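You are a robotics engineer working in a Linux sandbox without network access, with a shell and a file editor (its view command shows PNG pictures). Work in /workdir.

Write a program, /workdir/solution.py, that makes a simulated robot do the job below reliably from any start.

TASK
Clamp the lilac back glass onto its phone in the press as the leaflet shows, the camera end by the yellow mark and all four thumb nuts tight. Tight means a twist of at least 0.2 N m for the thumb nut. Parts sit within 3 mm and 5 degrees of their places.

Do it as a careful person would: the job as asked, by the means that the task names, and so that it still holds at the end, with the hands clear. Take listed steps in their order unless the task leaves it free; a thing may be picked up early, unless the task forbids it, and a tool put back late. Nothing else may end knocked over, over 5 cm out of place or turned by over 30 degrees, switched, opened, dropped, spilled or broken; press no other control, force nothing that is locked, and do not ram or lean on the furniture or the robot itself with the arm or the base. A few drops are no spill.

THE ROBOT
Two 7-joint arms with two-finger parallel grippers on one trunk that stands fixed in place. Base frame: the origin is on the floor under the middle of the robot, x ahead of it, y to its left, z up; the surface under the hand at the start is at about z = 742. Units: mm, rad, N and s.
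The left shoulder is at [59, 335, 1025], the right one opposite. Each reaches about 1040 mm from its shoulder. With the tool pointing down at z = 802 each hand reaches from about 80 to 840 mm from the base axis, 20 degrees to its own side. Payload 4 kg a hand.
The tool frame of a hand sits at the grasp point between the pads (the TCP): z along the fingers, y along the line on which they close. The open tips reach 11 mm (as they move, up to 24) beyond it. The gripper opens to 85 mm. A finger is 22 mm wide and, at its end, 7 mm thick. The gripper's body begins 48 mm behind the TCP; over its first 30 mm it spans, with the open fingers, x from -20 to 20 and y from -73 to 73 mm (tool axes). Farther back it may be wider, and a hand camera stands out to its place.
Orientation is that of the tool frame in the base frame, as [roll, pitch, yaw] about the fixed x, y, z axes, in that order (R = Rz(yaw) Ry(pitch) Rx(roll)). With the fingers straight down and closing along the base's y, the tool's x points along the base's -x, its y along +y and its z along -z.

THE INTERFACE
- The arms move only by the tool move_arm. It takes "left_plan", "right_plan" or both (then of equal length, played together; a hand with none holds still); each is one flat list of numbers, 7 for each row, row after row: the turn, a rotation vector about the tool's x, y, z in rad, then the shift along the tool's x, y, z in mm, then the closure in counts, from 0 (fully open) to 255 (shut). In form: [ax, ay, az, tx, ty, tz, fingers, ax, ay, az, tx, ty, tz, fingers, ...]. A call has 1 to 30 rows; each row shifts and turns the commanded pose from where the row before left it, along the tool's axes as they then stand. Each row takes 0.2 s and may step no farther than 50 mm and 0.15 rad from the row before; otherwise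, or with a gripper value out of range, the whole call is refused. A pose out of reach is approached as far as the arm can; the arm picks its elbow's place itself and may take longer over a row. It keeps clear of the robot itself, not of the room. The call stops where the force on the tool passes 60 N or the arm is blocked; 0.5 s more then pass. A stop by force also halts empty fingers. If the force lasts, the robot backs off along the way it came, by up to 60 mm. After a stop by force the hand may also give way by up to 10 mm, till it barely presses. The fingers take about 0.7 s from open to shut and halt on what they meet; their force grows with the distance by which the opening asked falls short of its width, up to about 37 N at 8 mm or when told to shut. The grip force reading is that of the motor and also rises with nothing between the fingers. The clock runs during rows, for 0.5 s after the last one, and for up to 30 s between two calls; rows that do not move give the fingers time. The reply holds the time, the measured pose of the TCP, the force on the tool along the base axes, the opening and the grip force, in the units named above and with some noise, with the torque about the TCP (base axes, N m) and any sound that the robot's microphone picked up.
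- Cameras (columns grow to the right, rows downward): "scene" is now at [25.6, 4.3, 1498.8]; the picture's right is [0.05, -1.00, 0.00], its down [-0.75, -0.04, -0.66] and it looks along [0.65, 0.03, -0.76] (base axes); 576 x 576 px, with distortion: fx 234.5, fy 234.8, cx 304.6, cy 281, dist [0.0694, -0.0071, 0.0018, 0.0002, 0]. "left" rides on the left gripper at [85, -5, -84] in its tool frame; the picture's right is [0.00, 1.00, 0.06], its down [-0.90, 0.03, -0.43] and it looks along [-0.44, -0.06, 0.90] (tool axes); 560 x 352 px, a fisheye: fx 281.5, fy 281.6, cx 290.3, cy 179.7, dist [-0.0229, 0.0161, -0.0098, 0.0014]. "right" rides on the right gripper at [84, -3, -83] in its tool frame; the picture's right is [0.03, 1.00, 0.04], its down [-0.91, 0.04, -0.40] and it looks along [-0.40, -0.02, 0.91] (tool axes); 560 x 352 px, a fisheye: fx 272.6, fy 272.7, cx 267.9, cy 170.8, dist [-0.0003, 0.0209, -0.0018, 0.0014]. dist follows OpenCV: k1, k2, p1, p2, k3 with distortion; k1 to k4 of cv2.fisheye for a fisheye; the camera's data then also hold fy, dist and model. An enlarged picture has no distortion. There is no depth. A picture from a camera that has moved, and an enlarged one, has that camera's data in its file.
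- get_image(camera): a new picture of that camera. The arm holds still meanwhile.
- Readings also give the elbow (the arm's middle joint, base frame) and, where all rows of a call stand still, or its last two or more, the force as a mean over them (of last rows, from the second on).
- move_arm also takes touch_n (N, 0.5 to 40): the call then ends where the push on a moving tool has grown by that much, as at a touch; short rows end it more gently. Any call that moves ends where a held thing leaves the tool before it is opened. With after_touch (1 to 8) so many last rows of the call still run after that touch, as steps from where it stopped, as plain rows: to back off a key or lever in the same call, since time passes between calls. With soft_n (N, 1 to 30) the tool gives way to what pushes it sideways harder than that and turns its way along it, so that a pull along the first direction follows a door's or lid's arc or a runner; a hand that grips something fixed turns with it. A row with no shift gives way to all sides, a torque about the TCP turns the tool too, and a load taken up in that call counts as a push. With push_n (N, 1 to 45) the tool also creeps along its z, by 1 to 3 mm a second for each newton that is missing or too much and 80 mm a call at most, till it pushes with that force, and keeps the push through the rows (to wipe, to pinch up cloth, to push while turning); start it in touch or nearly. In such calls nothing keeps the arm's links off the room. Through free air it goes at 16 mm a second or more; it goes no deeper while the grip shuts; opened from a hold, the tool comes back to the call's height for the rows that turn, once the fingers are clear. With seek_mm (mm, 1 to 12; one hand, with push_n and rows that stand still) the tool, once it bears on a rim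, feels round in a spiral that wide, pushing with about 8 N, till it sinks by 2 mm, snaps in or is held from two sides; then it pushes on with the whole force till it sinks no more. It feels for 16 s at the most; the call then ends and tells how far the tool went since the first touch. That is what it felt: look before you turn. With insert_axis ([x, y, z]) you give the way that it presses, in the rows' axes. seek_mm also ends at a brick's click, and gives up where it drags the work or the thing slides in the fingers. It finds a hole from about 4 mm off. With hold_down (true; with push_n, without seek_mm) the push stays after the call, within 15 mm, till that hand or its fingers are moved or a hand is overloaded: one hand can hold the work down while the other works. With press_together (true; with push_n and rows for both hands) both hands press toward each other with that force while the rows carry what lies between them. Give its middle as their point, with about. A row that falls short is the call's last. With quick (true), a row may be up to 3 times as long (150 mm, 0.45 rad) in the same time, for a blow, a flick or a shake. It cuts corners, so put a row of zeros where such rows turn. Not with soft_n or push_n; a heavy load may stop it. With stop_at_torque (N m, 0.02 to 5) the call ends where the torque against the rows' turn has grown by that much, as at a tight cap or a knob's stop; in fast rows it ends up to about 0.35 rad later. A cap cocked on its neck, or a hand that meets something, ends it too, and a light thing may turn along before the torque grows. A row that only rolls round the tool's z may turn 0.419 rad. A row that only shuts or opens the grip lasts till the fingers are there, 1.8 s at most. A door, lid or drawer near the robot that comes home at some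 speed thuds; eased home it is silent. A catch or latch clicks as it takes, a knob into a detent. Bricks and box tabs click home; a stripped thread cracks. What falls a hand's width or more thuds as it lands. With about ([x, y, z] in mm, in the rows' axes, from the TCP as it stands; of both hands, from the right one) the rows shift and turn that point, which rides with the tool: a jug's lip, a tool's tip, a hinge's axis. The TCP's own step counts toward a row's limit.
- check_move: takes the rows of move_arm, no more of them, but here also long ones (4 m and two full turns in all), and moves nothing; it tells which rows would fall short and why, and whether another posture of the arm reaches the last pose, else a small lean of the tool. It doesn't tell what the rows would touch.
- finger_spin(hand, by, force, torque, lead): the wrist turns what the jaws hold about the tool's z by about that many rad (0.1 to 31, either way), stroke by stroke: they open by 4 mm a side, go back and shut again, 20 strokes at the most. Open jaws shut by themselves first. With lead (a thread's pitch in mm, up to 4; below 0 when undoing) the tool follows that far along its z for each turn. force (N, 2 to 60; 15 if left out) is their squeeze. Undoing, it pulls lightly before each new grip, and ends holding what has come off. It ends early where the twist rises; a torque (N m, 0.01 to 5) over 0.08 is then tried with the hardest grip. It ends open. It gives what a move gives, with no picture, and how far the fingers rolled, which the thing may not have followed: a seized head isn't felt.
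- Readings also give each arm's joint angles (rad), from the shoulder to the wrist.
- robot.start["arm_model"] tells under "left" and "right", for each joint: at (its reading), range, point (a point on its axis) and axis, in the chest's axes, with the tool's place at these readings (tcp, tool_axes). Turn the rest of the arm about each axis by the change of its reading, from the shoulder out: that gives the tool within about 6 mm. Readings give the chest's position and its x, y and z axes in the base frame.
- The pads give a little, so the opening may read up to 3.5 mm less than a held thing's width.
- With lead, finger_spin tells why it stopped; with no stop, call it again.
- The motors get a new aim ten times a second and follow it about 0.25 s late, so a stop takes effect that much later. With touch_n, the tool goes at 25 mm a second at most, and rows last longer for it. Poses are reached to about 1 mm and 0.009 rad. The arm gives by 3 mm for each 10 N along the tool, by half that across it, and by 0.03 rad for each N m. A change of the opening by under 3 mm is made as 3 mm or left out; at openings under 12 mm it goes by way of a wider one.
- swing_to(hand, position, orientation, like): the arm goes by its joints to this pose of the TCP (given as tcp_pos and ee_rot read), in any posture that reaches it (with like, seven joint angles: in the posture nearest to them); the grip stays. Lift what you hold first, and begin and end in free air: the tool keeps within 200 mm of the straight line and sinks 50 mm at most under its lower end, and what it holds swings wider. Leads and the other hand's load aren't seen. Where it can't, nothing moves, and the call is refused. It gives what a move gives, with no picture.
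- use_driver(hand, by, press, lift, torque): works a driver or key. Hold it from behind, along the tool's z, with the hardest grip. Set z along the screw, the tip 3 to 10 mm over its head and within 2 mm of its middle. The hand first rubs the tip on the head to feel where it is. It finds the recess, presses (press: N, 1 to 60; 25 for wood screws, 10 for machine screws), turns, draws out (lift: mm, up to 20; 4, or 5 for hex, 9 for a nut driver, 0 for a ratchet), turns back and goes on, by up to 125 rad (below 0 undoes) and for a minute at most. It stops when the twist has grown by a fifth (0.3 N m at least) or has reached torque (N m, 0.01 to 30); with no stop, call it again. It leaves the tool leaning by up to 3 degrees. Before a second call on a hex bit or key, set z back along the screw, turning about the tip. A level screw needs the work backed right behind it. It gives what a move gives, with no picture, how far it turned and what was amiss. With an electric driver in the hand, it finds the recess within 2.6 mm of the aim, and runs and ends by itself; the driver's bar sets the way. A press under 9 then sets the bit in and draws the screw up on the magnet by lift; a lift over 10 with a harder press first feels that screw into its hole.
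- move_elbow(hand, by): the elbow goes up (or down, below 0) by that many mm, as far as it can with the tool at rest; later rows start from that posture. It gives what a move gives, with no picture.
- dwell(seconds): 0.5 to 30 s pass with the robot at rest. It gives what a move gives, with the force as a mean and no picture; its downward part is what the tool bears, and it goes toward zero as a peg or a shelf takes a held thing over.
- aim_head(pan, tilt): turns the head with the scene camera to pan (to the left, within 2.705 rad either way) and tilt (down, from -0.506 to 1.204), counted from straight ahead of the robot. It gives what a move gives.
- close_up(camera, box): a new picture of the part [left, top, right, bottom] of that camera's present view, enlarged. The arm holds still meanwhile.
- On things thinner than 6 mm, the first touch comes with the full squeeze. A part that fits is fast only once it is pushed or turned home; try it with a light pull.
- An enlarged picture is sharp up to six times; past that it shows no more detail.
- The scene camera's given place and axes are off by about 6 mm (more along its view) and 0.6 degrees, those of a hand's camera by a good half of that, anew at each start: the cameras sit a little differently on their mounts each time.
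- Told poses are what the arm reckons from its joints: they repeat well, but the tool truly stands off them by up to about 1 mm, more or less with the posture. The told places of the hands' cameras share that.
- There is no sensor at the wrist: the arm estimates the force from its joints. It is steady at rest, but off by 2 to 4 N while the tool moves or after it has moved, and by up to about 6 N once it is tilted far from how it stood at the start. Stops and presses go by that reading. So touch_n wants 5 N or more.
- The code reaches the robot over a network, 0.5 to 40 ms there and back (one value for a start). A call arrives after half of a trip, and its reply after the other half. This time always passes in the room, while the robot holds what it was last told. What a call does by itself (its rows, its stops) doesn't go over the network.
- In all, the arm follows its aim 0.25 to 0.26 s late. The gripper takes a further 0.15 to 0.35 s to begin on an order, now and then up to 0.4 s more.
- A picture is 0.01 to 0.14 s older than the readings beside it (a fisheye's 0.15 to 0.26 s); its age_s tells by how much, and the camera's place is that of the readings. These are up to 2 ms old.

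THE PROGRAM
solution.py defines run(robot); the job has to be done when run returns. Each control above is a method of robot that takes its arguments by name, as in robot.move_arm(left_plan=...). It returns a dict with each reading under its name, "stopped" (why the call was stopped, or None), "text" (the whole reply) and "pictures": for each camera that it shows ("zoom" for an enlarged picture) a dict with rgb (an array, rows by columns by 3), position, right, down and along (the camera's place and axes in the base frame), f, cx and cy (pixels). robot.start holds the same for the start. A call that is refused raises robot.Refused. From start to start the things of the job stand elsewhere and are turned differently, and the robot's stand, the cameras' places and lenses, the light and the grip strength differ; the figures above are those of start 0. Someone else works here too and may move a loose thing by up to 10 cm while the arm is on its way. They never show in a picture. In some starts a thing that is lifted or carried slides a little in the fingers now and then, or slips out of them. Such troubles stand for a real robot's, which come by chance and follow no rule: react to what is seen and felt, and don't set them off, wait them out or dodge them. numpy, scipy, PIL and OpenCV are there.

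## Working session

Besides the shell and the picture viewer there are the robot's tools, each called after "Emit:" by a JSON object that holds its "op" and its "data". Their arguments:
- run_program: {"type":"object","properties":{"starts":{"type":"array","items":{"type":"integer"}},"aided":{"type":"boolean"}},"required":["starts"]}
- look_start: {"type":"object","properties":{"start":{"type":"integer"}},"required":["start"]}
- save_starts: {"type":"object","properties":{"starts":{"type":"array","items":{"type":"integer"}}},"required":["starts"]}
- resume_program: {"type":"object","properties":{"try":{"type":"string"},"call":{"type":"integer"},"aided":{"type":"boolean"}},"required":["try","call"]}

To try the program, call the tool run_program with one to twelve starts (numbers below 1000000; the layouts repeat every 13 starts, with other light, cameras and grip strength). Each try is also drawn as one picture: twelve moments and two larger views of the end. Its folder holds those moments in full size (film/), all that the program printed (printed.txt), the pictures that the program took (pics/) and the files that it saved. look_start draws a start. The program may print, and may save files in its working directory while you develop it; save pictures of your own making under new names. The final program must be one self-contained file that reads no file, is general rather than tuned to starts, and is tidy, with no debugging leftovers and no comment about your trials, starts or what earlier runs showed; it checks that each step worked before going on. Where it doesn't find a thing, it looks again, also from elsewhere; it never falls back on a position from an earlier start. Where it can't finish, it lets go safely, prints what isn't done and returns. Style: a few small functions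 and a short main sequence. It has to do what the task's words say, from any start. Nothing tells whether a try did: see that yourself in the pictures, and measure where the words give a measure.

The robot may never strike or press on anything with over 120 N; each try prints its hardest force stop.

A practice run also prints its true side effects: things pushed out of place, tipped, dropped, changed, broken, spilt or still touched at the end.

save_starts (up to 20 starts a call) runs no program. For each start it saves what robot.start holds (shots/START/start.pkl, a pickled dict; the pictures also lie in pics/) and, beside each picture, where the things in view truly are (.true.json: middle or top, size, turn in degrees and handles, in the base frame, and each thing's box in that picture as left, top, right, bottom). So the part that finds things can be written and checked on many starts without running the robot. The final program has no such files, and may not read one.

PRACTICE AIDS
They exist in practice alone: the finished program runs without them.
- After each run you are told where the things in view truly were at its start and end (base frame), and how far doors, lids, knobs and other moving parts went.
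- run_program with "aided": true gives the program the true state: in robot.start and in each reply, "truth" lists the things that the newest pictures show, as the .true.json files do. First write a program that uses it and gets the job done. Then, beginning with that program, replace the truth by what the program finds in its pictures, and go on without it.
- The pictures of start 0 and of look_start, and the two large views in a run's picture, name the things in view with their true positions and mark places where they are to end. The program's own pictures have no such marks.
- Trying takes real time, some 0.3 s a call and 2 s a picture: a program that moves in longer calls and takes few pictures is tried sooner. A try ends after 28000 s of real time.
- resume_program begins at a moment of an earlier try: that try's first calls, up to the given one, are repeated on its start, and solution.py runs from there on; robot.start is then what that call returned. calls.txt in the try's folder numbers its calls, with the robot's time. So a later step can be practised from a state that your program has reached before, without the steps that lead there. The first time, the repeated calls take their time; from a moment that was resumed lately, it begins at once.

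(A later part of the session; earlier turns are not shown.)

```bash
cd /workdir/dev; cat p3_vision.py p4_hand.py
```

```text
# ---------------------------------------------------------------- seeing

WIDE = (5, 3.5, 2.5, 1.5, 1, 0.7, 0.7)      # reaches for fitting a part that may be well off its guess


def sample(image, pixels):
    pixels = pixels.astype(np.float32)
    return cv2.remap(image, pixels[..., 0], pixels[..., 1], cv2.INTER_LINEAR, borderMode=cv2.BORDER_REPLICATE)


def body(kind, pose, grow=0.0):
    """A part as a box: the pose of its middle and its half sizes."""
    return pose @ shift(z=kind.size[2] / 2), np.array(kind.size) / 2 + grow


def footprint(kind, pose):
    """Points all over the underside of a part."""
    x, y = np.meshgrid(*[np.linspace(-size / 2, size / 2, size // 14 + 2) for size in kind.size[:2]])
    return apply(pose, np.c_[x.ravel(), y.ravel(), np.zeros(x.size)])


def camera_pose(picture):
    pose = shift(*picture["position"])
    pose[:3, :3] = np.transpose([picture[axis] for axis in ("right", "down", "along")])
    return pose


class View:
    """A picture without distortion, with its camera's corrected pose and the boxes that block its sight."""

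    def __init__(self, picture, correction, boxes):
        self.rgb = np.asarray(picture["rgb"], np.float32)
        self.pose = camera_pose(picture) @ correction
        self.eye, self.f, self.centre = self.pose[:3, 3], picture["f"], np.array([picture["cx"], picture["cy"]])
        self.boxes = boxes

    def project(self, points):
        local = (points - self.eye) @ self.pose[:3, :3]
        return local[..., :2] / np.maximum(local[..., 2:], 1) * self.f + self.centre

    def sees(self, points):
        pixels = self.project(points)
        seen = ((pixels > 4) & (pixels < np.array(self.rgb.shape[1::-1]) - 5)).all(axis=-1)
        for pose, half in self.boxes:
            eye = apply(inv(pose), self.eye)
            ray = apply(inv(pose), points) - eye + 1e-9
            near, far = (-half - eye) / ray, (half - eye) / ray
            enter, leave = np.minimum(near, far).max(axis=-1), np.maximum(near, far).min(axis=-1)
            seen &= (enter > leave) | (enter > 1) | (leave < 0)
        return seen


def visible_edges(kind, pose, view):
    """The edges in sight. Where a wall shows, its foot is the outline, and its top counts if well apart."""
    edges = kind.edges
    tops, feet = apply(pose, edges[:, :3]), edges.copy()
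    feet[:, 2] -= edges[:, 6]
    shows = (edges[:, 6] > 0) & (np.sum((edges[:, 3:6] @ pose[:3, :3].T) * (view.eye - tops), axis=1) > 0)
    pixels, normals, _ = edge_pixels(edges, pose, view)
    clear = np.abs(np.sum((view.project(apply(pose, feet[:, :3])) - pixels) * normals, axis=1)) > 5
    feet[:, 7] = 0
    edges = np.vstack([edges[~shows | clear], feet[shows]])
    weights = np.r_[np.where(shows, 0.6, 1.0)[~shows | clear], np.full(shows.sum(), 0.3)]
    seen = view.sees(apply(pose, edges[:, :3]))
    return edges[seen], weights[seen]


def onward(edges):
    """The points a little farther along the edges."""
    return edges[:, :3] + edges[:, [4, 3, 5]] * [-0.1, 0.1, 0.1]


def edge_pixels(edges, pose, view):
    """The pixels of edge points, the normals there, and the pixels per mm."""
    points = apply(pose, edges[:, :3])
    pixels = view.project(points)
    along = view.project(apply(pose, onward(edges))) - pixels
    normals = along[:, ::-1] * [-1, 1] / (norm(along, axis=1, keepdims=True) + 1e-9)
    return pixels, normals, view.f / np.maximum((points - view.eye) @ view.pose[:3, 2], 1)


def match_edges(kind, pose, view, reach):
    """Looks up to reach mm across each edge for a step in colour. Gives the edges, the pixels of the
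    steps, their normals in mm per pixel, and weights that are 0 where there is no step."""
    edges, weights = visible_edges(kind, pose, view)
    if not len(edges):
        return edges, np.zeros((0, 2)), np.zeros((0, 2)), weights
    pixels, normals, scale = edge_pixels(edges, pose, view)
    span = np.maximum(reach * scale, 1.5)[:, None]
    offsets = np.arange(-np.ceil(span.max()) - 2, np.ceil(span.max()) + 2.1, 0.5)
    line = pixels[:, None] + offsets[:, None] * normals[:, None]
    aside = normals[:, None, ::-1] * [-1, 1]
    profile = sum(sample(view.rgb, line + k * aside) for k in (-0.8, 0, 0.8)) / 3
    slope = (profile[:, :-4] + profile[:, 1:-3] - profile[:, 3:-1] - profile[:, 4:]) / 3
    grey = slope.mean(axis=2)
    step = np.hypot(grey, 1.5 * norm(slope - grey[..., None], axis=2)) * (grey * edges[:, 7:] >= 0)
    before, here, after, offsets = step[:, :-2], step[:, 1:-1], step[:, 2:], offsets[3:-3]
    peaks = (here >= before) & (here > after) & (np.abs(offsets) <= span) & (here > 3)
    score = peaks * np.sqrt(here) * np.exp(-(offsets / span) ** 2)
    best = np.arange(len(edges)), score.argmax(axis=1)
    fine = (before - after)[best] / np.minimum((before - 2 * here + after)[best], -1e-6) / 4
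    found = pixels + (offsets[best[1]] + np.clip(fine, -0.25, 0.25))[:, None] * normals
    return edges, found, normals / scale[:, None], weights * peaks[best] * np.minimum(here[best] / 12, 1)


def misses(match, pose, view):
    """How far each edge lies from the step that was found for it, in mm."""
    edges, found, normals, _ = match
    return np.sum((view.project(apply(pose, edges[:, :3])) - found) * normals, axis=1)


def agreement(kind, pose, view):
    """The share of the edges in sight that the picture shows where this pose has them."""
    match, weights = match_edges(kind, pose, view, 1.0), visible_edges(kind, pose, view)[1]
    hits = (match[3] > 0) & (np.abs(misses(match, pose, view)) < np.maximum(0.4, 0.8 * norm(match[2], axis=1)))
    return weights[hits].sum() / max(weights.sum(), 0.15 * len(kind.edges))


def refine(kind, guess, view, spread, reaches=(2.5, 1.5, 1.0, 0.7, 0.7)):
    """The pose that fits the picture best, and how well it does. spread tells how far it is expected
    to be off the guess, in mm along the part's axes and in degrees about them."""
    off = np.zeros(6)
    for reach in reaches:
        match, start = match_edges(kind, guess @ nudge(off * spread), view, reach), off
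        error, *others = [misses(match, guess @ nudge((start + probe) * spread), view)
                          for probe in np.eye(7, 6, -1) * 1e-3]
        slopes = (np.transpose(others) - error[:, None]) / 1e-3
        for _ in range(8):
            left = error + slopes @ (off - start)
            weighted = slopes.T * match[3] / (1 + (left / (0.6 * reach)) ** 2) ** 2 / 0.25 ** 2
            off = off - np.linalg.solve(weighted @ slopes + np.eye(6), weighted @ left + off)
    pose = guess @ nudge(off * spread)
    return pose, agreement(kind, pose, view)


def in_sight(kind, pose, view):
    return view.sees(apply(pose, kind.edges[:, :3])).mean() > (0.7 if kind.large else 0.9)


def colour_fits(kind, pose, view):
    ring = apply(pose, kind.patch[:, :3])
    ring = ring[view.sees(ring)]
    if not len(ring):
        return False
    hue, saturation, value = cv2.cvtColor(sample(view.rgb, view.project(ring)[None]), cv2.COLOR_RGB2HSV)[0].T
    low, high = np.reshape(kind.colour, (3, 2)).T
    seen = np.c_[(hue - low[0]) % 360 + low[0], saturation, value / np.median(view.rgb[::8, ::8].max(axis=2))]
    return np.mean(((seen >= low) & (seen <= high)).all(axis=1)) > 0.5


def line_field(view, grid, cell):
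    """The picture's edges over a level grid of points, as complex numbers of twice their direction."""
    blur = max(0.6, 0.5 * cell * view.f / norm(view.eye - grid.mean(axis=(0, 1))))
    flat = sample(cv2.GaussianBlur(view.rgb, (0, 0), blur), view.project(grid))
    flat = 2 * flat - flat.mean(axis=2, keepdims=True)
    slope = cv2.Sobel(flat, cv2.CV_32F, 1, 0) + 1j * cv2.Sobel(flat, cv2.CV_32F, 0, 1)
    return -(slope ** 2).sum(axis=2) / ((np.abs(slope) ** 2).sum(axis=2) + 70 ** 2) * view.sees(grid)


def search(kind, view, place, radius, tips):
    """Scores and poses, at the height of place and within radius of it, where the picture has the
    outline and colour of the part when it is tipped in one of these ways. The likeliest come first."""
    top = np.array([0, 0, kind.size[2] * (0.75 if kind.toppled else 1)])
    edges, ray = kind.edges[kind.toppled | (np.abs(kind.edges[:, 2] - top[2]) < 3)], place + top - view.eye
    cell, arm = np.clip(kind.size[0] / 50, 0.7, 2.5), np.hypot(*kind.size[:2]) / 2
    extent = int((radius + arm) / cell)
    rows, columns = np.mgrid[-extent:extent + 1, -extent:extent + 1] * cell
    grid = np.stack([columns, rows, 0 * rows], axis=-1) + place
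    lines = line_field(view, grid + top, cell)
    turns = [turn(z=yaw) @ tip for tip in tips for yaw in np.arange(0, kind.period or 1, np.degrees(1.5 * cell / arm))]
    best, choice = np.zeros(rows.shape, np.float32), np.zeros(rows.shape, int)
    for index, pose in enumerate(turns):
        points = apply(pose, [edges[:, :3], onward(edges)]) - top
        at, ahead = (points - points[..., 2:] * ray / ray[2]) @ [1, 1j, 0] / cell
        half = int(np.abs(at).max()) + 1
        stencil = np.zeros((2 * half + 1, 2 * half + 1), np.complex64)
        np.add.at(stencil, (np.rint(at.imag).astype(int) + half, np.rint(at.real).astype(int) + half),
                  np.exp(2j * np.angle(ahead - at)) / len(edges))
        score = sum(cv2.filter2D(part(lines).astype(np.float32), -1, part(stencil).copy(),
                                 borderType=cv2.BORDER_CONSTANT) for part in (np.real, np.imag))
        choice[score > best] = index
        best = np.maximum(best, score)
    peaks = (best == cv2.dilate(best, np.ones((9, 9)))) & (best > 0.3) & (np.hypot(rows, columns) <= radius)
    guesses = [(best[at], shift(*grid[at]) @ turns[choice[at]]) for at in zip(*np.nonzero(peaks))]
    return [guess for guess in ranked(guesses)[:40] if colour_fits(kind, guess[1], view)][:3 if kind.large else 8]


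def ranked(scored):
    return sorted(scored, key=lambda entry: -entry[0])


def candidates(kind, view, places, radius, depth, slant):
    """The fits that are good enough, each as its score and the thing. A nut whose bore shows is not
    upright, and a lying stop counts for less, since a standing one has much the same outline."""
    tips = [turn()]
    if slant and not kind.period:
        tips += [turn(z=yaw) @ turn(y=35) for yaw in range(0, 360, 45)]
    elif slant and max(kind.size) > 30:
        tips += [turn(x=25), turn(x=-25), turn(y=18), turn(y=-18)]
    spread = (8, 8, depth, slant, slant, 5 * bool(kind.period))
    reaches = (6, 5, 4) * bool(slant and kind.large) + (4, 2.5, 1.5, 1, 0.7)
    for _, guess in ranked(guess for place in places for guess in search(kind, view, place, radius, tips))[:60]:
        pose, score = refine(kind, guess, view, spread, reaches)
        upturned = kind is NUT and colour_fits(UPTURNED_NUT, pose, view)
        if score > (0.76 if kind in FLAT else 0.6) and lean(pose) < 50 and not upturned:
            yield score - 0.12 * (kind is LYING_STOP), Thing(kind, pose)


def detect(kinds, view, place, radius, depth, offsets=((0, 0, 0),), slant=0):
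    """All things of these kinds, the nearest to place first. They are sought within radius of these
    offsets from place, and may lie about depth off that height and lean by about slant."""
    places, found = place[:3] + np.array(offsets), []
    for _, thing in ranked(fit for kind in kinds for fit in candidates(kind, view, places, radius, depth, slant)):
        if all(apart(thing.pose, other.pose) > 0.8 * kinds[0].size[1] for other in found):
            found.append(thing)
    return sorted(found, key=lambda thing: apart(thing.pose, shift(*place[:3])))


def find_stud(view, top):
    """Where the top of a stud is, within 3.5 mm of the guess: the place at which its flat end, its
    shoulder and its two flanks stand out most."""
    flank = np.cross([0, 0, 1], view.eye - top)
    flanks = [[*(3 * side * flank / norm(flank) - [0, 0, drop]), *(side * flank / norm(flank)), 0, 0]
              for side in (1, -1) for drop in np.linspace(1, 5, 8)]
    pixels, normals, scale = edge_pixels(np.vstack([disc(4.1, 0), disc(4.1, 0), disc(6, -1), flanks]), shift(*top), view)
    places = top + np.mgrid[-3.5:3.6:0.1, -3.5:3.6:0.1, :1].reshape(3, -1).T
    at = pixels + (view.project(places) - view.project(top))[:, None]
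    smooth, across = cv2.GaussianBlur(view.rgb, (0, 0), 1), 0.15 * scale[:, None] * normals
    steps = norm(sample(smooth, at + across) - sample(smooth, at - across), axis=2)
    return places[np.argmax((steps / (steps + 20)).sum(axis=1))]


# ---------------------------------------------------------------- a hand

SHOULDER, ARM_SPAN, WRIST_TO_TCP = np.array([59.0, 335.0, 1025.0]), 731, 309.5
FINGER_WIDTH, FULL_OPENING = 22, 85.3
HOVER = 70      # how far above a grasp the hand stops to look
SHORT = "out of reach"


def tip_depth(opening):
    """How far the fingertips, which swing on links, reach beyond the TCP."""
    return np.sqrt(57.5 ** 2 - (opening / 2 - 5.5) ** 2) - 33


def tips_at(place, yaw, opening, tilt=0.0):
    """The tool pose that has the lowest edge of the fingertips at the height of place."""
    corner = FINGER_WIDTH / 2 * abs(np.sin(np.radians(tilt)))
    return shift(z=corner) @ tool_pose(place, yaw, tilt) @ shift(z=-tip_depth(opening))


def follow(paths, **options):
    """Runs one or both hands through their poses, a row each. Gives why it was stopped, or None."""
    for first in range(0, max(map(len, paths.values())), 30):
        plans = {}
        for hand, poses in paths.items():
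            batch = [hand.aim] + poses[first:first + 30]
            steps, hand.aim = [inv(a) @ b for a, b in zip(batch, batch[1:])], batch[-1]
            plans[f"{hand.side}_plan"] = [float(x) for step in steps
                                          for x in (*np.radians(rotvec(step)), *step[:3, 3], hand.closure)]
        reply = hand.robot.move_arm(**plans, **options)
        stopped = reply["stopped"] or (SHORT if SHORT in reply["text"] else None)
        for hand in paths:
            hand.read(reply)
            if stopped or "push_n" in options:
                hand.aim = hand.pose
        if stopped and "left the tool" in stopped:
            raise Retry("it slipped out of the fingers")
        if stopped:
            return stopped
    return None


class Hand:
    """One arm with its gripper and camera. pose is where the tool is, aim where it is told to be, and
    load the thing that it holds, in the tool's frame."""

    def __init__(self, robot, side):
        self.robot, self.side = robot, side
        self.sign = 1 if side == "left" else -1
        self.shoulder = SHOULDER * [1, self.sign, 1]
        self.read(robot.start)
        self.aim, self.closure, self.load, self.table = self.pose, 0, None, None
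        lens = robot.start["pictures"][side]
        self.lens = lens["f"], np.array([lens["cx"], lens["cy"]]), np.array(lens["rgb"].shape[1::-1])
        self.mount, self.correction = inv(self.pose) @ camera_pose(lens), np.eye(4)

    def read(self, reply):
        self.pose = shift(*reply[f"{self.side}_tcp_pos"])
        self.pose[:3, :3] = Rotation.from_euler("xyz", reply[f"{self.side}_ee_rot"]).as_matrix()
        self.opening, self.force = reply[f"{self.side}_grip_width"], norm(reply[f"{self.side}_force"])
        self.twist = reply[f"{self.side}_torque"][2]
        self.wrist = -self.sign * np.degrees(reply[f"{self.side}_joint angles"][6])
        return reply

    def outward(self, place):
        return bearing(place[:2] - self.shoulder[:2])

    def roll(self, pose):
        """About how far the wrist is rolled from the middle of its range at this pose, in degrees."""
        return wrap(yaw_of(pose) - self.outward(pose[:, 3]))

    def reaches(self, pose):
        return norm(apply(pose, [0, 0, -WRIST_TO_TCP]) - self.shoulder) < ARM_SPAN and abs(self.roll(pose)) < 160

    def approaches(self, pose):
        return self.reaches(shift(4) @ pose) and self.reaches(shift(4) @ pose @ shift(z=-HOVER))

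    def path(self, goals, step):
        """Poses along straight lines through the goals, turning the way round that the wrist allows."""
        poses, roll = [self.aim], self.wrist + wrap(self.roll(self.aim) - self.wrist)
        for goal in goals:
            start = poses[-1]
            spin = wrap(yaw_of(goal) - yaw_of(start))
            roll += spin + self.outward(start[:, 3]) - self.outward(goal[:, 3])
            if abs(roll) > 180 and abs(spin) > 10:
                spin, roll = spin + wrap(roll) - roll, wrap(roll)
            slant = inv(upright(start[:, 3], yaw_of(start))) @ start
            swing = rotvec(inv(upright(goal[:, 3], yaw_of(goal)) @ slant) @ goal)
            way = goal[:3, 3] - start[:3, 3]
            count = int(np.ceil(max(norm(way) / step, (abs(spin) + norm(swing)) / 8.4) - 1e-6))
            poses += [upright(start[:3, 3] + way * s, yaw_of(start) + spin * s) @ slant @ turn(*swing * s)
                      for s in np.arange(1, count + 1) / max(count, 1)]
        return poses[1:] or [goals[-1]]

    def move(self, *goals, step=45.0, rest=0, **options):
        return follow({self: self.path(goals, step) + [goals[-1]] * rest}, **options)

    def go(self, *goals, step=45.0):
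        """Moves through free air, and makes up for what the arm ends off the last goal."""
        for _ in range(3):
            if self.move(*goals, step=step, rest=2) not in (None, SHORT) or self.force > 10:
                raise Retry(f"the {self.side} hand met something on its way")
            goals, self.aim = goals[-1:], goals[-1]
            off = np.r_[self.pose[:3, 3] - self.aim[:3, 3], rotvec(self.pose @ inv(self.aim))]
            drift = off - np.clip(off, *np.outer([-1, 1], [0.5] * 3 + [0.3] * 3))
            drift += np.clip(drift, -0.25, 0.25)
            self.aim = shift(*self.aim[:3, 3]) @ nudge(drift) @ shift(*-self.aim[:3, 3]) @ self.aim
            if np.abs(drift).max() < 0.5:
                return
        if np.abs(drift).max() > 3:
            self.aim = self.pose
            raise Retry(f"the {self.side} arm falls short")

    def lifted(self, pose, floor):
        """The pose raised till the fingertips and the load are no lower than floor."""
        lowest = footprint(self.load.kind, pose @ self.load.pose)[:, 2].min() if self.load else np.inf
        return shift(z=max(0.0, floor - min(lowest, pose[2, 3] - tip_depth(11)))) @ pose

    def travel(self, goal, floor, step=45.0):
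        """Goes up, across and down."""
        self.go(self.lifted(self.aim, floor), self.lifted(goal, floor), goal, step=step)

    def open(self, opening):
        closure = int(np.clip(round((FULL_OPENING - opening) * 3), 0, 255))
        if closure != self.closure:
            self.closure = closure
            follow({self: [self.aim]})

    def blocked(self):
        """Whether something keeps the fingers apart."""
        return self.opening > FULL_OPENING - self.closure / 3 + 3

    def holds(self, load):
        return self.blocked() and abs(self.opening + 0.7 - load.width) < 3.5

    def spin(self, by, **how):
        """Turns the nut between the fingers down its thread, and lets go of it."""
        reply = self.read(self.robot.finger_spin(hand=self.side, by=by, lead=1, **how))
        self.aim, self.closure = self.pose, round((FULL_OPENING - self.opening) * 3)
        return reply

    def park(self):
        home = tool_pose((480, 400 * self.sign, 990), -15 * self.sign)
        if norm(self.aim[:3, 3] - home[:3, 3]) > 20:
            self.move(shift(z=max(0.0, 900 - self.aim[2, 3])) @ self.aim, home)

    def boxes(self):
        """The gripper as boxes: the fingers, their links and the palm."""
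        half, tip = self.opening / 2, tip_depth(self.opening)
        blocks = [((0, side * (half + out), tip - back), size) for side in (1, -1)
                  for out, back, size in ((6, 19, (12, 7, 20)), (12, 62, (17, 19, 26)))]
        return [(self.pose @ shift(*at), np.array(size)) for at, size in blocks + [((0, 0, -70), (20, 73, 24))]]

    def look(self, place, radius, boxes=()):
        """An enlarged picture of the ball of this radius about place."""
        f, centre, size = self.lens
        ray = apply(inv(self.pose @ self.mount @ self.correction), place[:3])
        middle = centre + f * np.arctan2(norm(ray[:2]), ray[2]) * ray[:2] / (norm(ray[:2]) + 1e-9)
        half = np.clip(f * np.arctan2(radius, norm(ray)), size[0] / 12, size / 2)
        middle = np.clip(middle, half, size - half)
        reply = self.robot.close_up(camera=self.side, box=[int(x) for x in (*(middle - half), *(middle + half))])
        return View(reply["pictures"]["zoom"], self.correction, self.boxes() + list(boxes))

    def viewpoint(self, place, distance, yaw=None):
        """A tool pose from which the camera sees place clear of the fingers, leaning no more than it must."""
        yaw = self.outward(place) if yaw is None else yaw
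        for tilt in range(0, 65, 5):
            pose = tool_pose(place, yaw, tilt) @ shift(*-apply(self.mount @ turn(x=10), [0, 0, distance]))
            if self.reaches(shift(15) @ pose):
                break
        return pose
```

```bash
cd /workdir/dev; cat p5_job.py p7_put.py p8_main.py
```

```text
# ---------------------------------------------------------------- the job

TABLE_GUESS, TABLE_FRONT = 742, 330
WORK_ZONE = np.array([[495, -70], [495, 70]])   # both arms reach the whole press here with the fingers straight down
LOOKOUTS = [(740, 290), (740, 60), (740, -170), (520, -170), (520, 200), (740, -330), (820, -50), (820, 180)]
BENCH = np.array([[290, -420], [930, 480]])


@dataclass
class Job:
    robot: object
    hands: list
    busy: Hand                                      # the hand at work
    edge: float = 0.0                               # where the table's front edge has been felt
    press: np.ndarray = None                        # where the press base is
    home: np.ndarray = None                         # where it stood at first
    mishap: np.ndarray = None                       # where the last attempt at this step failed
    loose: list = field(default_factory=list)       # things on the bench
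    fitted: list = field(default_factory=list)      # things in the press, in its frame
    rack: list = field(default_factory=list)        # poses at which things were taken from the rack
    failed: list = field(default_factory=list)      # tool poses that have been tried in vain at this step

    def floor(self):
        """The height above which the way is free."""
        return (TABLE_GUESS + 30 if self.press is None else self.press[2, 3]) + (92 if self.face().kind is PLATE else 76)

    def mat(self):
        return self.press[2, 3] + MAT

    def on_rack(self, pose):
        return pose[2, 3] > self.mat() + RACK_HEIGHT / 2 and apart(pose, self.press) > 170

    def on_press(self, pose):
        return (np.abs(apply(inv(self.press), pose[:3, 3]))[:2] < np.array(PRESS.size[:2]) / 2).all()

    def level(self, pose):
        """The height of the table or mat, the rack or the closed press, whichever is nearest."""
        levels = np.array([MAT * (pose[0, 3] > self.home[0, 3] - 100), MAT + RACK_HEIGHT, PLATE_TOP]) + self.press[2, 3]
        return levels[np.argmin(np.abs(levels - pose[2, 3]))]

    def face(self):
        """What shows of the press from above."""
        return next((thing for thing in self.fitted if thing.kind is PLATE), Thing(PRESS, np.eye(4)))

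    def stack(self, above=0.0):
        """The things in the press that sit above this height, as boxes."""
        return [body(thing.kind, self.press @ thing.pose, 0.5) for thing in self.fitted if thing.pose[2, 3] > above]

    def is_fitted(self, seen):
        return any(thing.kind.name == seen.kind.name and norm((self.press @ thing.pose - seen.pose)[:, 3]) < 12
                   for thing in self.fitted)

    def note(self, seen):
        self.loose = [thing for thing in self.loose if thing.kind.name != seen.kind.name
                      or apart(thing.pose, seen.pose) > 0.8 * family(seen.kind)[0].size[1]] + [seen]

    def use(self, hand):
        for other in self.hands:
            if other is not hand:
                other.park()
        if hand.table:
            self.press[2, 3] = hand.table
        self.busy = hand
        return hand

    def nearest_hand(self, place):
        return min(self.hands, key=lambda hand: norm(hand.shoulder[:2] - place[:2]))


def look_at(job, hand, place, distance, radius, yaw=None):
    job.use(hand).travel(hand.viewpoint(place, distance, yaw), job.floor())
    hand.open(FULL_OPENING)
    return hand.look(place, radius)


def rises(*heights):
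    return [(0, 0, height) for height in heights]


def track_press(job, view):
    """Corrects the pose of the press by its outline. Tells whether it is still about there."""
    face = job.face()
    pose, score = refine(face.kind, job.press @ face.pose, view, (3, 3, 0, 0, 0, 1), WIDE[1:])
    if score > 0.4:
        job.press = pose @ inv(face.pose)
    return score > 0.4


def find_press(job):
    face = job.face()
    for x, y in [(700, 20) if job.press is None else job.press[:2, 3]] + LOOKOUTS:
        hand = job.nearest_hand(np.array([x, y]))
        place = np.array([x, y, (hand.table or TABLE_GUESS) + face.pose[2, 3]])
        view = look_at(job, hand, place, 380, 240)
        view.boxes += job.stack(face.pose[2, 3])
        found = detect([face.kind], view, place, 230, *((1,) if hand.table else (14, rises(0, -14, 14))))
        if found:
            pose = found[0].pose @ inv(face.pose)
            flipped = bool(job.fitted) and pose[:3, 0] @ job.press[:3, 0] < 0
            job.press = upright((*pose[:2, 3], hand.table or pose[2, 3]), yaw_of(pose) + 180 * flipped)
        if found or (hand.table and track_press(job, view)):
            return
    raise GiveUp("the press is nowhere to be seen")


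def touch_bed(job, hand):
    """Feels for the bed of the empty press with the fingertips and gives the height of the press."""
    pose = tips_at(apply(job.press, [0, 0, BED]), -90 * hand.sign, 20)
    hand.open(20)
    hand.travel(shift(z=25) @ pose, job.floor())
    for _ in range(6):
        hand.move(shift(z=-25) @ pose, step=4, touch_n=6)
        touched = hand.pose[2, 3]
        hand.move(shift(z=-1.5) @ hand.aim)
        if touched - hand.pose[2, 3] < 0.6:
            height = job.press[2, 3] + hand.pose[2, 3] - pose[2, 3]
            hand.move(shift(z=80) @ pose)
            return height
    raise GiveUp("the bed of the press can't be felt")


def calibrate(job, hand):
    """Corrects the pose of the hand's camera, so that the press is seen at one place from all sides,
    and at the height at which the fingers feel it."""
    sights = []
    for yaw in (0, 90, -90, -170):
        view = look_at(job, hand, apply(job.press, [0, 0, BED]), 220, 125, yaw * hand.sign)
        for press in detect([PRESS], view, job.press[:3, 3], 30, 12)[:1]:
            pose = refine(PRESS, press.pose, view, (3, 3, 3, 1, 1, 1), (1.5, 1, 0.7, 0.7))[0]
            sights.append((view.pose @ inv(hand.correction), inv(view.pose) @ pose))
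            job.press = upright(pose[:, 3], yaw_of(pose))
    if len(sights) < 3:
        raise Retry("the press base isn't where it was")
    job.press[2, 3] = touch_bed(job, hand)

    def errors(x):
        press = job.press @ upright((x[6], x[7], 0), x[8])
        offs = [inv(press) @ told @ nudge(x) @ seen for told, seen in sights]
        return np.concatenate([np.r_[off[:3, 3] / 0.4, rotvec(off) / 0.12] for off in offs]
                              + [x[:6] / [3, 3, 8, 0.3, 0.3, 0.3]])

    best = least_squares(errors, np.zeros(9))
    if np.abs(best.fun).max() > 8:
        raise Retry("the views of the press base disagree")
    hand.correction, hand.table = nudge(best.x), job.press[2, 3]
    job.press = job.press @ upright((*best.x[6:8], 0), best.x[8])


def squared(press):
    """The frame of the press, turned so that x runs across it and away from the robot."""
    return upright(press[:, 3], wrap(yaw_of(press) + 90, 180))


def haul(job, holds, width, way, pitch=0.0):
    """Takes the press with both hands and slides it along way, tipped by pitch on to its near edge."""
    for hand in sorted(job.hands, key=lambda hand: apart(hand.aim, job.press)):
        start = squared(job.press) @ holds[hand]
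        hand.travel(shift(z=50) @ start, job.floor())
        hand.open(width + 20)
        if hand.move(start, step=5, touch_n=9):
            hand.move(shift(z=4) @ hand.aim)
    for hand in job.hands:
        hand.open(0)
    edge, shares = shift(-PRESS.size[1] / 2), np.linspace(0, 1, 3 + int(norm(way) / 8))
    ramp = [0.3, 0.6, 1, 1, 1, 1] * bool(pitch)
    stages = [(0, tip) for tip in ramp] + [(share, 1) for share in shares] + [(1, tip - 0.3) for tip in ramp[::-1]]
    with suppress(Retry):
        follow({hand: [shift(*way * share) @ squared(job.press) @ edge @ turn(y=-pitch * tip) @ inv(edge) @ hold
                       for share, tip in stages] for hand, hold in holds.items()})
    for hand in job.hands:
        hand.open(width + 20)
    follow({hand: [shift(-z / 2, 0, z + 25) @ hand.aim for z in (0, 30, 60)] for hand in job.hands})
    job.press = goal = shift(*way[:2]) @ job.press
    find_press(job)
    if apart(job.press, goal) > 25:
        raise Retry("the press didn't follow the hands")


def set_up(job):
    """Finds the press, draws it within easy reach of both arms by its near studs and calibrates their cameras on it."""
    find_press(job)
    job.home = job.press if job.home is None else job.home
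    way = np.clip(job.press[:2, 3], *WORK_ZONE) - job.press[:2, 3]
    if norm(way) > 25 and job.face().kind is PRESS:
        along, across = STUDS[0]
        haul(job, {hand: tips_at((-across, along * hand.sign, BED + 21), 90 * hand.sign, 6, -8) for hand in job.hands}, 6, way)
    for hand in sorted(job.hands, key=lambda hand: apart(hand.aim, job.press)):
        if not hand.table:
            calibrate(job, hand)


def put_press_back(job):
    """Takes the closed press by its far nuts, and slides it up over the mat's edge to where it stood."""
    along, across = STUDS[0]
    holds = {hand: tips_at((across + 3, along * hand.sign, NUT_HOME + 1), -12 * hand.sign, NUT.size[0], 20)
             for hand in job.hands}
    haul(job, holds, NUT.size[0], np.r_[job.home[:2, 3] - job.press[:2, 3], MAT], pitch=6)


def survey(job, *lookouts):
    """Notes the loose things that lie round each lookout, and forgets those that have gone from there."""
    for x, y in lookouts:
        place = np.array([x, y, job.mat()])
        view = look_at(job, job.nearest_hand(place), place, 400, 215)
        view.boxes += [body(PRESS, job.press, 1)] + job.stack()
        job.loose = [thing for thing in job.loose if thing.kind.toppled or not in_sight(thing.kind, thing.pose, view)]
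        for kind in dict(STEPS[len(job.fitted):]):
            for thing in detect([kind], view, place, 300, *((3, rises(0, RACK_HEIGHT)) if kind in FLAT else (1,))):
                if in_sight(kind, thing.pose, view) and (np.clip(thing.pose[:2, 3], *BENCH) == thing.pose[:2, 3]).all():
                    job.note(thing)


def hunt(job, kind, place):
    """Looks round place for parts of this kind that have toppled, or lie askew or on other things."""
    place = np.array([*place[:2], job.mat()])
    view = look_at(job, job.nearest_hand(place), place, 300, 165)
    offsets = list(product((-80, 0, 80), (-80, 0, 80), (0, 15, 30, 45, 60)))
    for thing in detect(family(kind), view, place, 57, 8, offsets, slant=10):
        if thing.pose[2, 3] > job.mat() - 14 and not job.is_fitted(thing):
            job.note(thing)


# ---------------------------------------------------------------- putting in

def measure_grip(hand):
    """Sees how the held part sits in the fingers."""
    kind, pose = hand.load.kind, hand.pose @ hand.load.pose
    view = hand.look(apply(pose, [0, 0, kind.size[2] / 2]), 0.6 * kind.size[0] + 14)
    spread = (4, 4, 2, 2, 2, 2 * bool(kind.period))
    near, far = refine(kind, pose, view, spread), refine(kind, pose, view, spread, WIDE)
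    pose, score = far if far[1] > near[1] + 0.1 else near
    if score < 0.6 or not hand.holds(hand.load):
        raise Retry("it has slid in the fingers")
    hand.load.pose = inv(hand.pose) @ pose
    if lean(hand.load.pose) > LEAN_LIMIT + 5:
        raise Retry("it has tipped in the fingers")


def measure_press(job, hand):
    """Corrects the pose of the press by its outline, and then by the studs that the held part goes on."""
    kind = hand.load.kind
    boxes = [body(kind, hand.pose @ hand.load.pose, 1)] + job.stack(job.face().pose[2, 3])
    view = hand.look(apply(hand.pose, [35, 0, 70]), 110, boxes)
    if not track_press(job, view):
        raise Retry("the press isn't where it was")
    tops = apply(job.press, [(*stud, STUD_TOP) for stud in STUDS])
    tops = tops[np.argsort(norm(tops - apply(hand.pose, [35, 0, 0]), axis=1))][:{PLATE: 2, SPACER: 1, NUT: 1}.get(kind, 0)]
    if len(tops) and view.sees(tops).all():
        seen = np.array([find_stud(hand.look(top, 20), top) for top in tops])
        spin = wrap(bearing(seen[0] - seen[-1]) - bearing(tops[0] - tops[-1]))
        job.press = upright(seen.mean(axis=0), spin) @ shift(*-tops.mean(axis=0)) @ job.press


def way_in(load, seat):
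    """Poses of a part, from its seat, on its way in. A flat part dips one end between the stops first."""
    entry = (END_PIN_TOP if load.kind is STOP else BED + STOP.size[2] if load.kind in FLAT else STUD_TOP) - seat[2, 3]
    if load.kind not in FLAT:
        return [shift(z=entry + 3), shift(z=-1)]
    dip, end = min(3.0, entry - 0.5), np.sign(load.pose[0, 0]) * load.kind.size[0] / 2
    slant = shift(end) @ turn(y=np.degrees((dip + 2.5) / (2 * end))) @ shift(-end)
    back, forth = shift(-2 * np.sign(end)), shift(0.5 * np.sign(end), 0, entry - dip)
    return [shift(z=entry + 3) @ back @ slant, shift(z=entry - dip) @ back @ slant, forth @ slant, forth, shift(z=-0.7)]


def sink(hand, height):
    """Goes straight down to this height, and on after each touch for as long as it gains. Gives what is left."""
    last = np.inf
    while height + 1.5 < hand.pose[2, 3] < last - 1:
        last = hand.pose[2, 3]
        hand.move(shift(z=height - hand.aim[2, 3]) @ hand.aim, step=1.5, rest=1, touch_n=13)
    return hand.pose[2, 3] - height


def lower_in(job, hand, seat):
    """Carries the held part to the press, lines it up with its seat by sight and lowers it. Tells whether it went in."""
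    load = hand.load
    seat = inv(job.press) @ easiest(hand, load, job.press @ seat)
    way, above = way_in(load, seat), shift(z=STUD_TOP + 9 - seat[2, 3])

    def tool(offset):
        return job.press @ seat @ offset @ inv(load.pose)

    carry(job, hand, shift(*apply(turn(z=yaw_of(tool(above))), (-22, 0, 0))) @ tool(above))
    measure_grip(hand)
    measure_press(job, hand)
    hand.go(tool(above), tool(way[0]), step=20)
    measure_grip(hand)
    hand.go(tool(way[0]))
    bottom = tool(way[-1])[2, 3]
    hand.move(*map(tool, way[1:]), step=1.5, rest=1, touch_n=13)
    if load.kind is NUT or (load.kind not in FLAT and hand.pose[2, 3] > bottom + 3.5):
        hand.move(hand.aim, rest=2, push_n=8, seek_mm=3, insert_axis=(-hand.aim[2, :3]).tolist())
    short = sink(hand, bottom)
    measure_grip(hand)
    return short < 3.5 - min(0, TIPS[load.kind] + 2)


def seen_in_place(job, hand, kind, seat):
    """Looks at a seat from above. Gives the pose of the part that sits there, or None."""
    pose = job.press @ seat
    yaw = yaw_of(hand.aim) if apart(hand.aim, pose) < 10 else hand.outward(pose[:, 3])
    job.use(hand).travel(tool_pose(pose[:3, 3] + [0, 0, 85], yaw), job.floor(), step=25)
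    view = hand.look(apply(pose, [0, 0, kind.size[2]]), 0.6 * kind.size[0] + 14, job.stack(seat[2, 3]))
    seen, score = refine(kind, pose, view, (3, 3, 1, 1, 1, 2 * bool(kind.period)), WIDE[2:])
    near = apart(seen, pose) < (2.5 if kind in FLAT else 3.5) and abs(seen[2, 3] - pose[2, 3]) < 3 and lean(seen) < 2.5
    return seen if near and score > 0.55 else None


def inspect(job, hand, kind, seat):
    seen = seen_in_place(job, hand, kind, seat)
    if seen is None:
        raise Retry("it doesn't sit in its place")
    return seen


def install(job, kind, seat):
    """Fits a part. After a mishap it first looks whether the part has dropped into its seat, or where else."""
    if job.mishap is None or seen_in_place(job, job.busy, kind, seat) is None:
        if job.mishap is not None:
            survey(job, job.mishap)
            if not any(thing.kind is kind and kind.large for thing in job.loose):
                hunt(job, kind, job.mishap)
        hand = pick(job, kind, seat)
        if not any(lower_in(job, hand, seat) for _ in range(2)):
            raise Retry("it doesn't go down into its seat")
        hand.open(hand.load.width + 8)
        hand.load = None
        inspect(job, hand, kind, seat)
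    job.fitted.append(Thing(kind, seat))


# ---------------------------------------------------------------- the nuts

LOOSE_TURNS, STROKE, TWIST = 4, 140, 0.25


def straddle(job, nut):
    """Looks for a nut on its stud and brings the open fingers of the nearer hand down round it."""
    hand = job.nearest_hand((job.press @ nut.pose)[:, 3])
    place = np.r_[inspect(job, hand, NUT, nut.pose)[:2, 3], hand.table + nut.pose[2, 3] + TIPS[NUT]]
    hand.open(NUT.size[0] + 11)
    hand.travel(tips_at(place, hand.outward(place) + STROKE / 2, NUT.size[0]), job.floor(), step=20)
    return hand


def start_nut(job):
    """Runs the newest nut most of the way down."""
    nut = job.fitted[-1]
    hand = straddle(job, nut)
    while (turns := LOOSE_TURNS - NUT_START + nut.pose[2, 3]) > 0.1:
        reply = hand.spin(2 * np.pi * turns)
        nut.pose = shift(z=-max(0.1, reply["fingers rolled"] / (2 * np.pi))) @ nut.pose


def wrench(job, nut):
    """Turns a nut on by one stroke with the hardest grip. Tells whether it holds against the twist."""
    hand = straddle(job, nut)
    hand.open(0)
    stopped = hand.move(hand.aim @ turn(z=STROKE), stop_at_torque=TWIST)
    hand.move(hand.aim @ turn(z=10), rest=2)
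    twist = hand.twist
    hand.open(NUT.size[0] + 11)
    nut.pose = shift(z=max(-STROKE / 360, NUT_HOME - nut.pose[2, 3])) @ nut.pose
    return bool(stopped) and twist - hand.twist > TWIST


def tighten(job):
    """Tightens the nuts crosswise and bit by bit, so that the plate stays level, till all of them hold twice running."""
    held = 0
    for _ in range(16):
        held = held + 1 if all([wrench(job, nut) for nut in job.fitted[-4:]]) else 0
        if held == 2:
            return
    raise GiveUp("the nuts don't come tight")


# ---------------------------------------------------------------- the sequence

def free_hand(job):
    """Brings the busy hand up and leaves it empty."""
    hand = job.busy
    if hand.load and hand.blocked():
        set_down(job, hand)
    hand.load = None
    hand.open(hand.opening + 10 * hand.blocked())
    hand.move(hand.lifted(hand.aim, job.floor()), step=15)


def attempt(job, name, step, *details):
    """Does a step. After a mishap it frees the hand, finds the press anew and tries again."""
    job.mishap, job.failed = None, []
    for _ in range(8):
        try:
            if job.mishap is not None:
                free_hand(job)
                set_up(job)
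            return step(job, *details)
        except (Retry, job.robot.Refused) as mishap:
            print(f"{name}: {mishap}")
            job.mishap = job.busy.pose[:2, 3]
    raise GiveUp(f"{name} failed again and again")


def steps():
    yield "setting up the press", set_up
    yield "finding the parts", survey, *LOOKOUTS[:3]
    for kind, seat in STEPS:
        yield f"fitting the {kind.name}", install, kind, seat
        if kind is NUT:
            yield "running the nut down", start_nut
    yield "tightening the nuts", tighten
    yield "putting the press back", put_press_back


def run(robot):
    hands = [Hand(robot, "left"), Hand(robot, "right")]
    job, todo = Job(robot, hands, busy=hands[0]), list(steps())
    try:
        while todo:
            attempt(job, *todo[0])
            del todo[0]
        print("Done: the back glass is clamped on its phone, and all four nuts are tight.")
    except GiveUp as reason:
        print(f"Stopped, as {reason}. Not done: {', '.join(step[0] for step in todo)}.")
    for leave in (partial(free_hand, job), hands[0].park, hands[1].park):
        with suppress(Retry, robot.Refused):
            leave()
```

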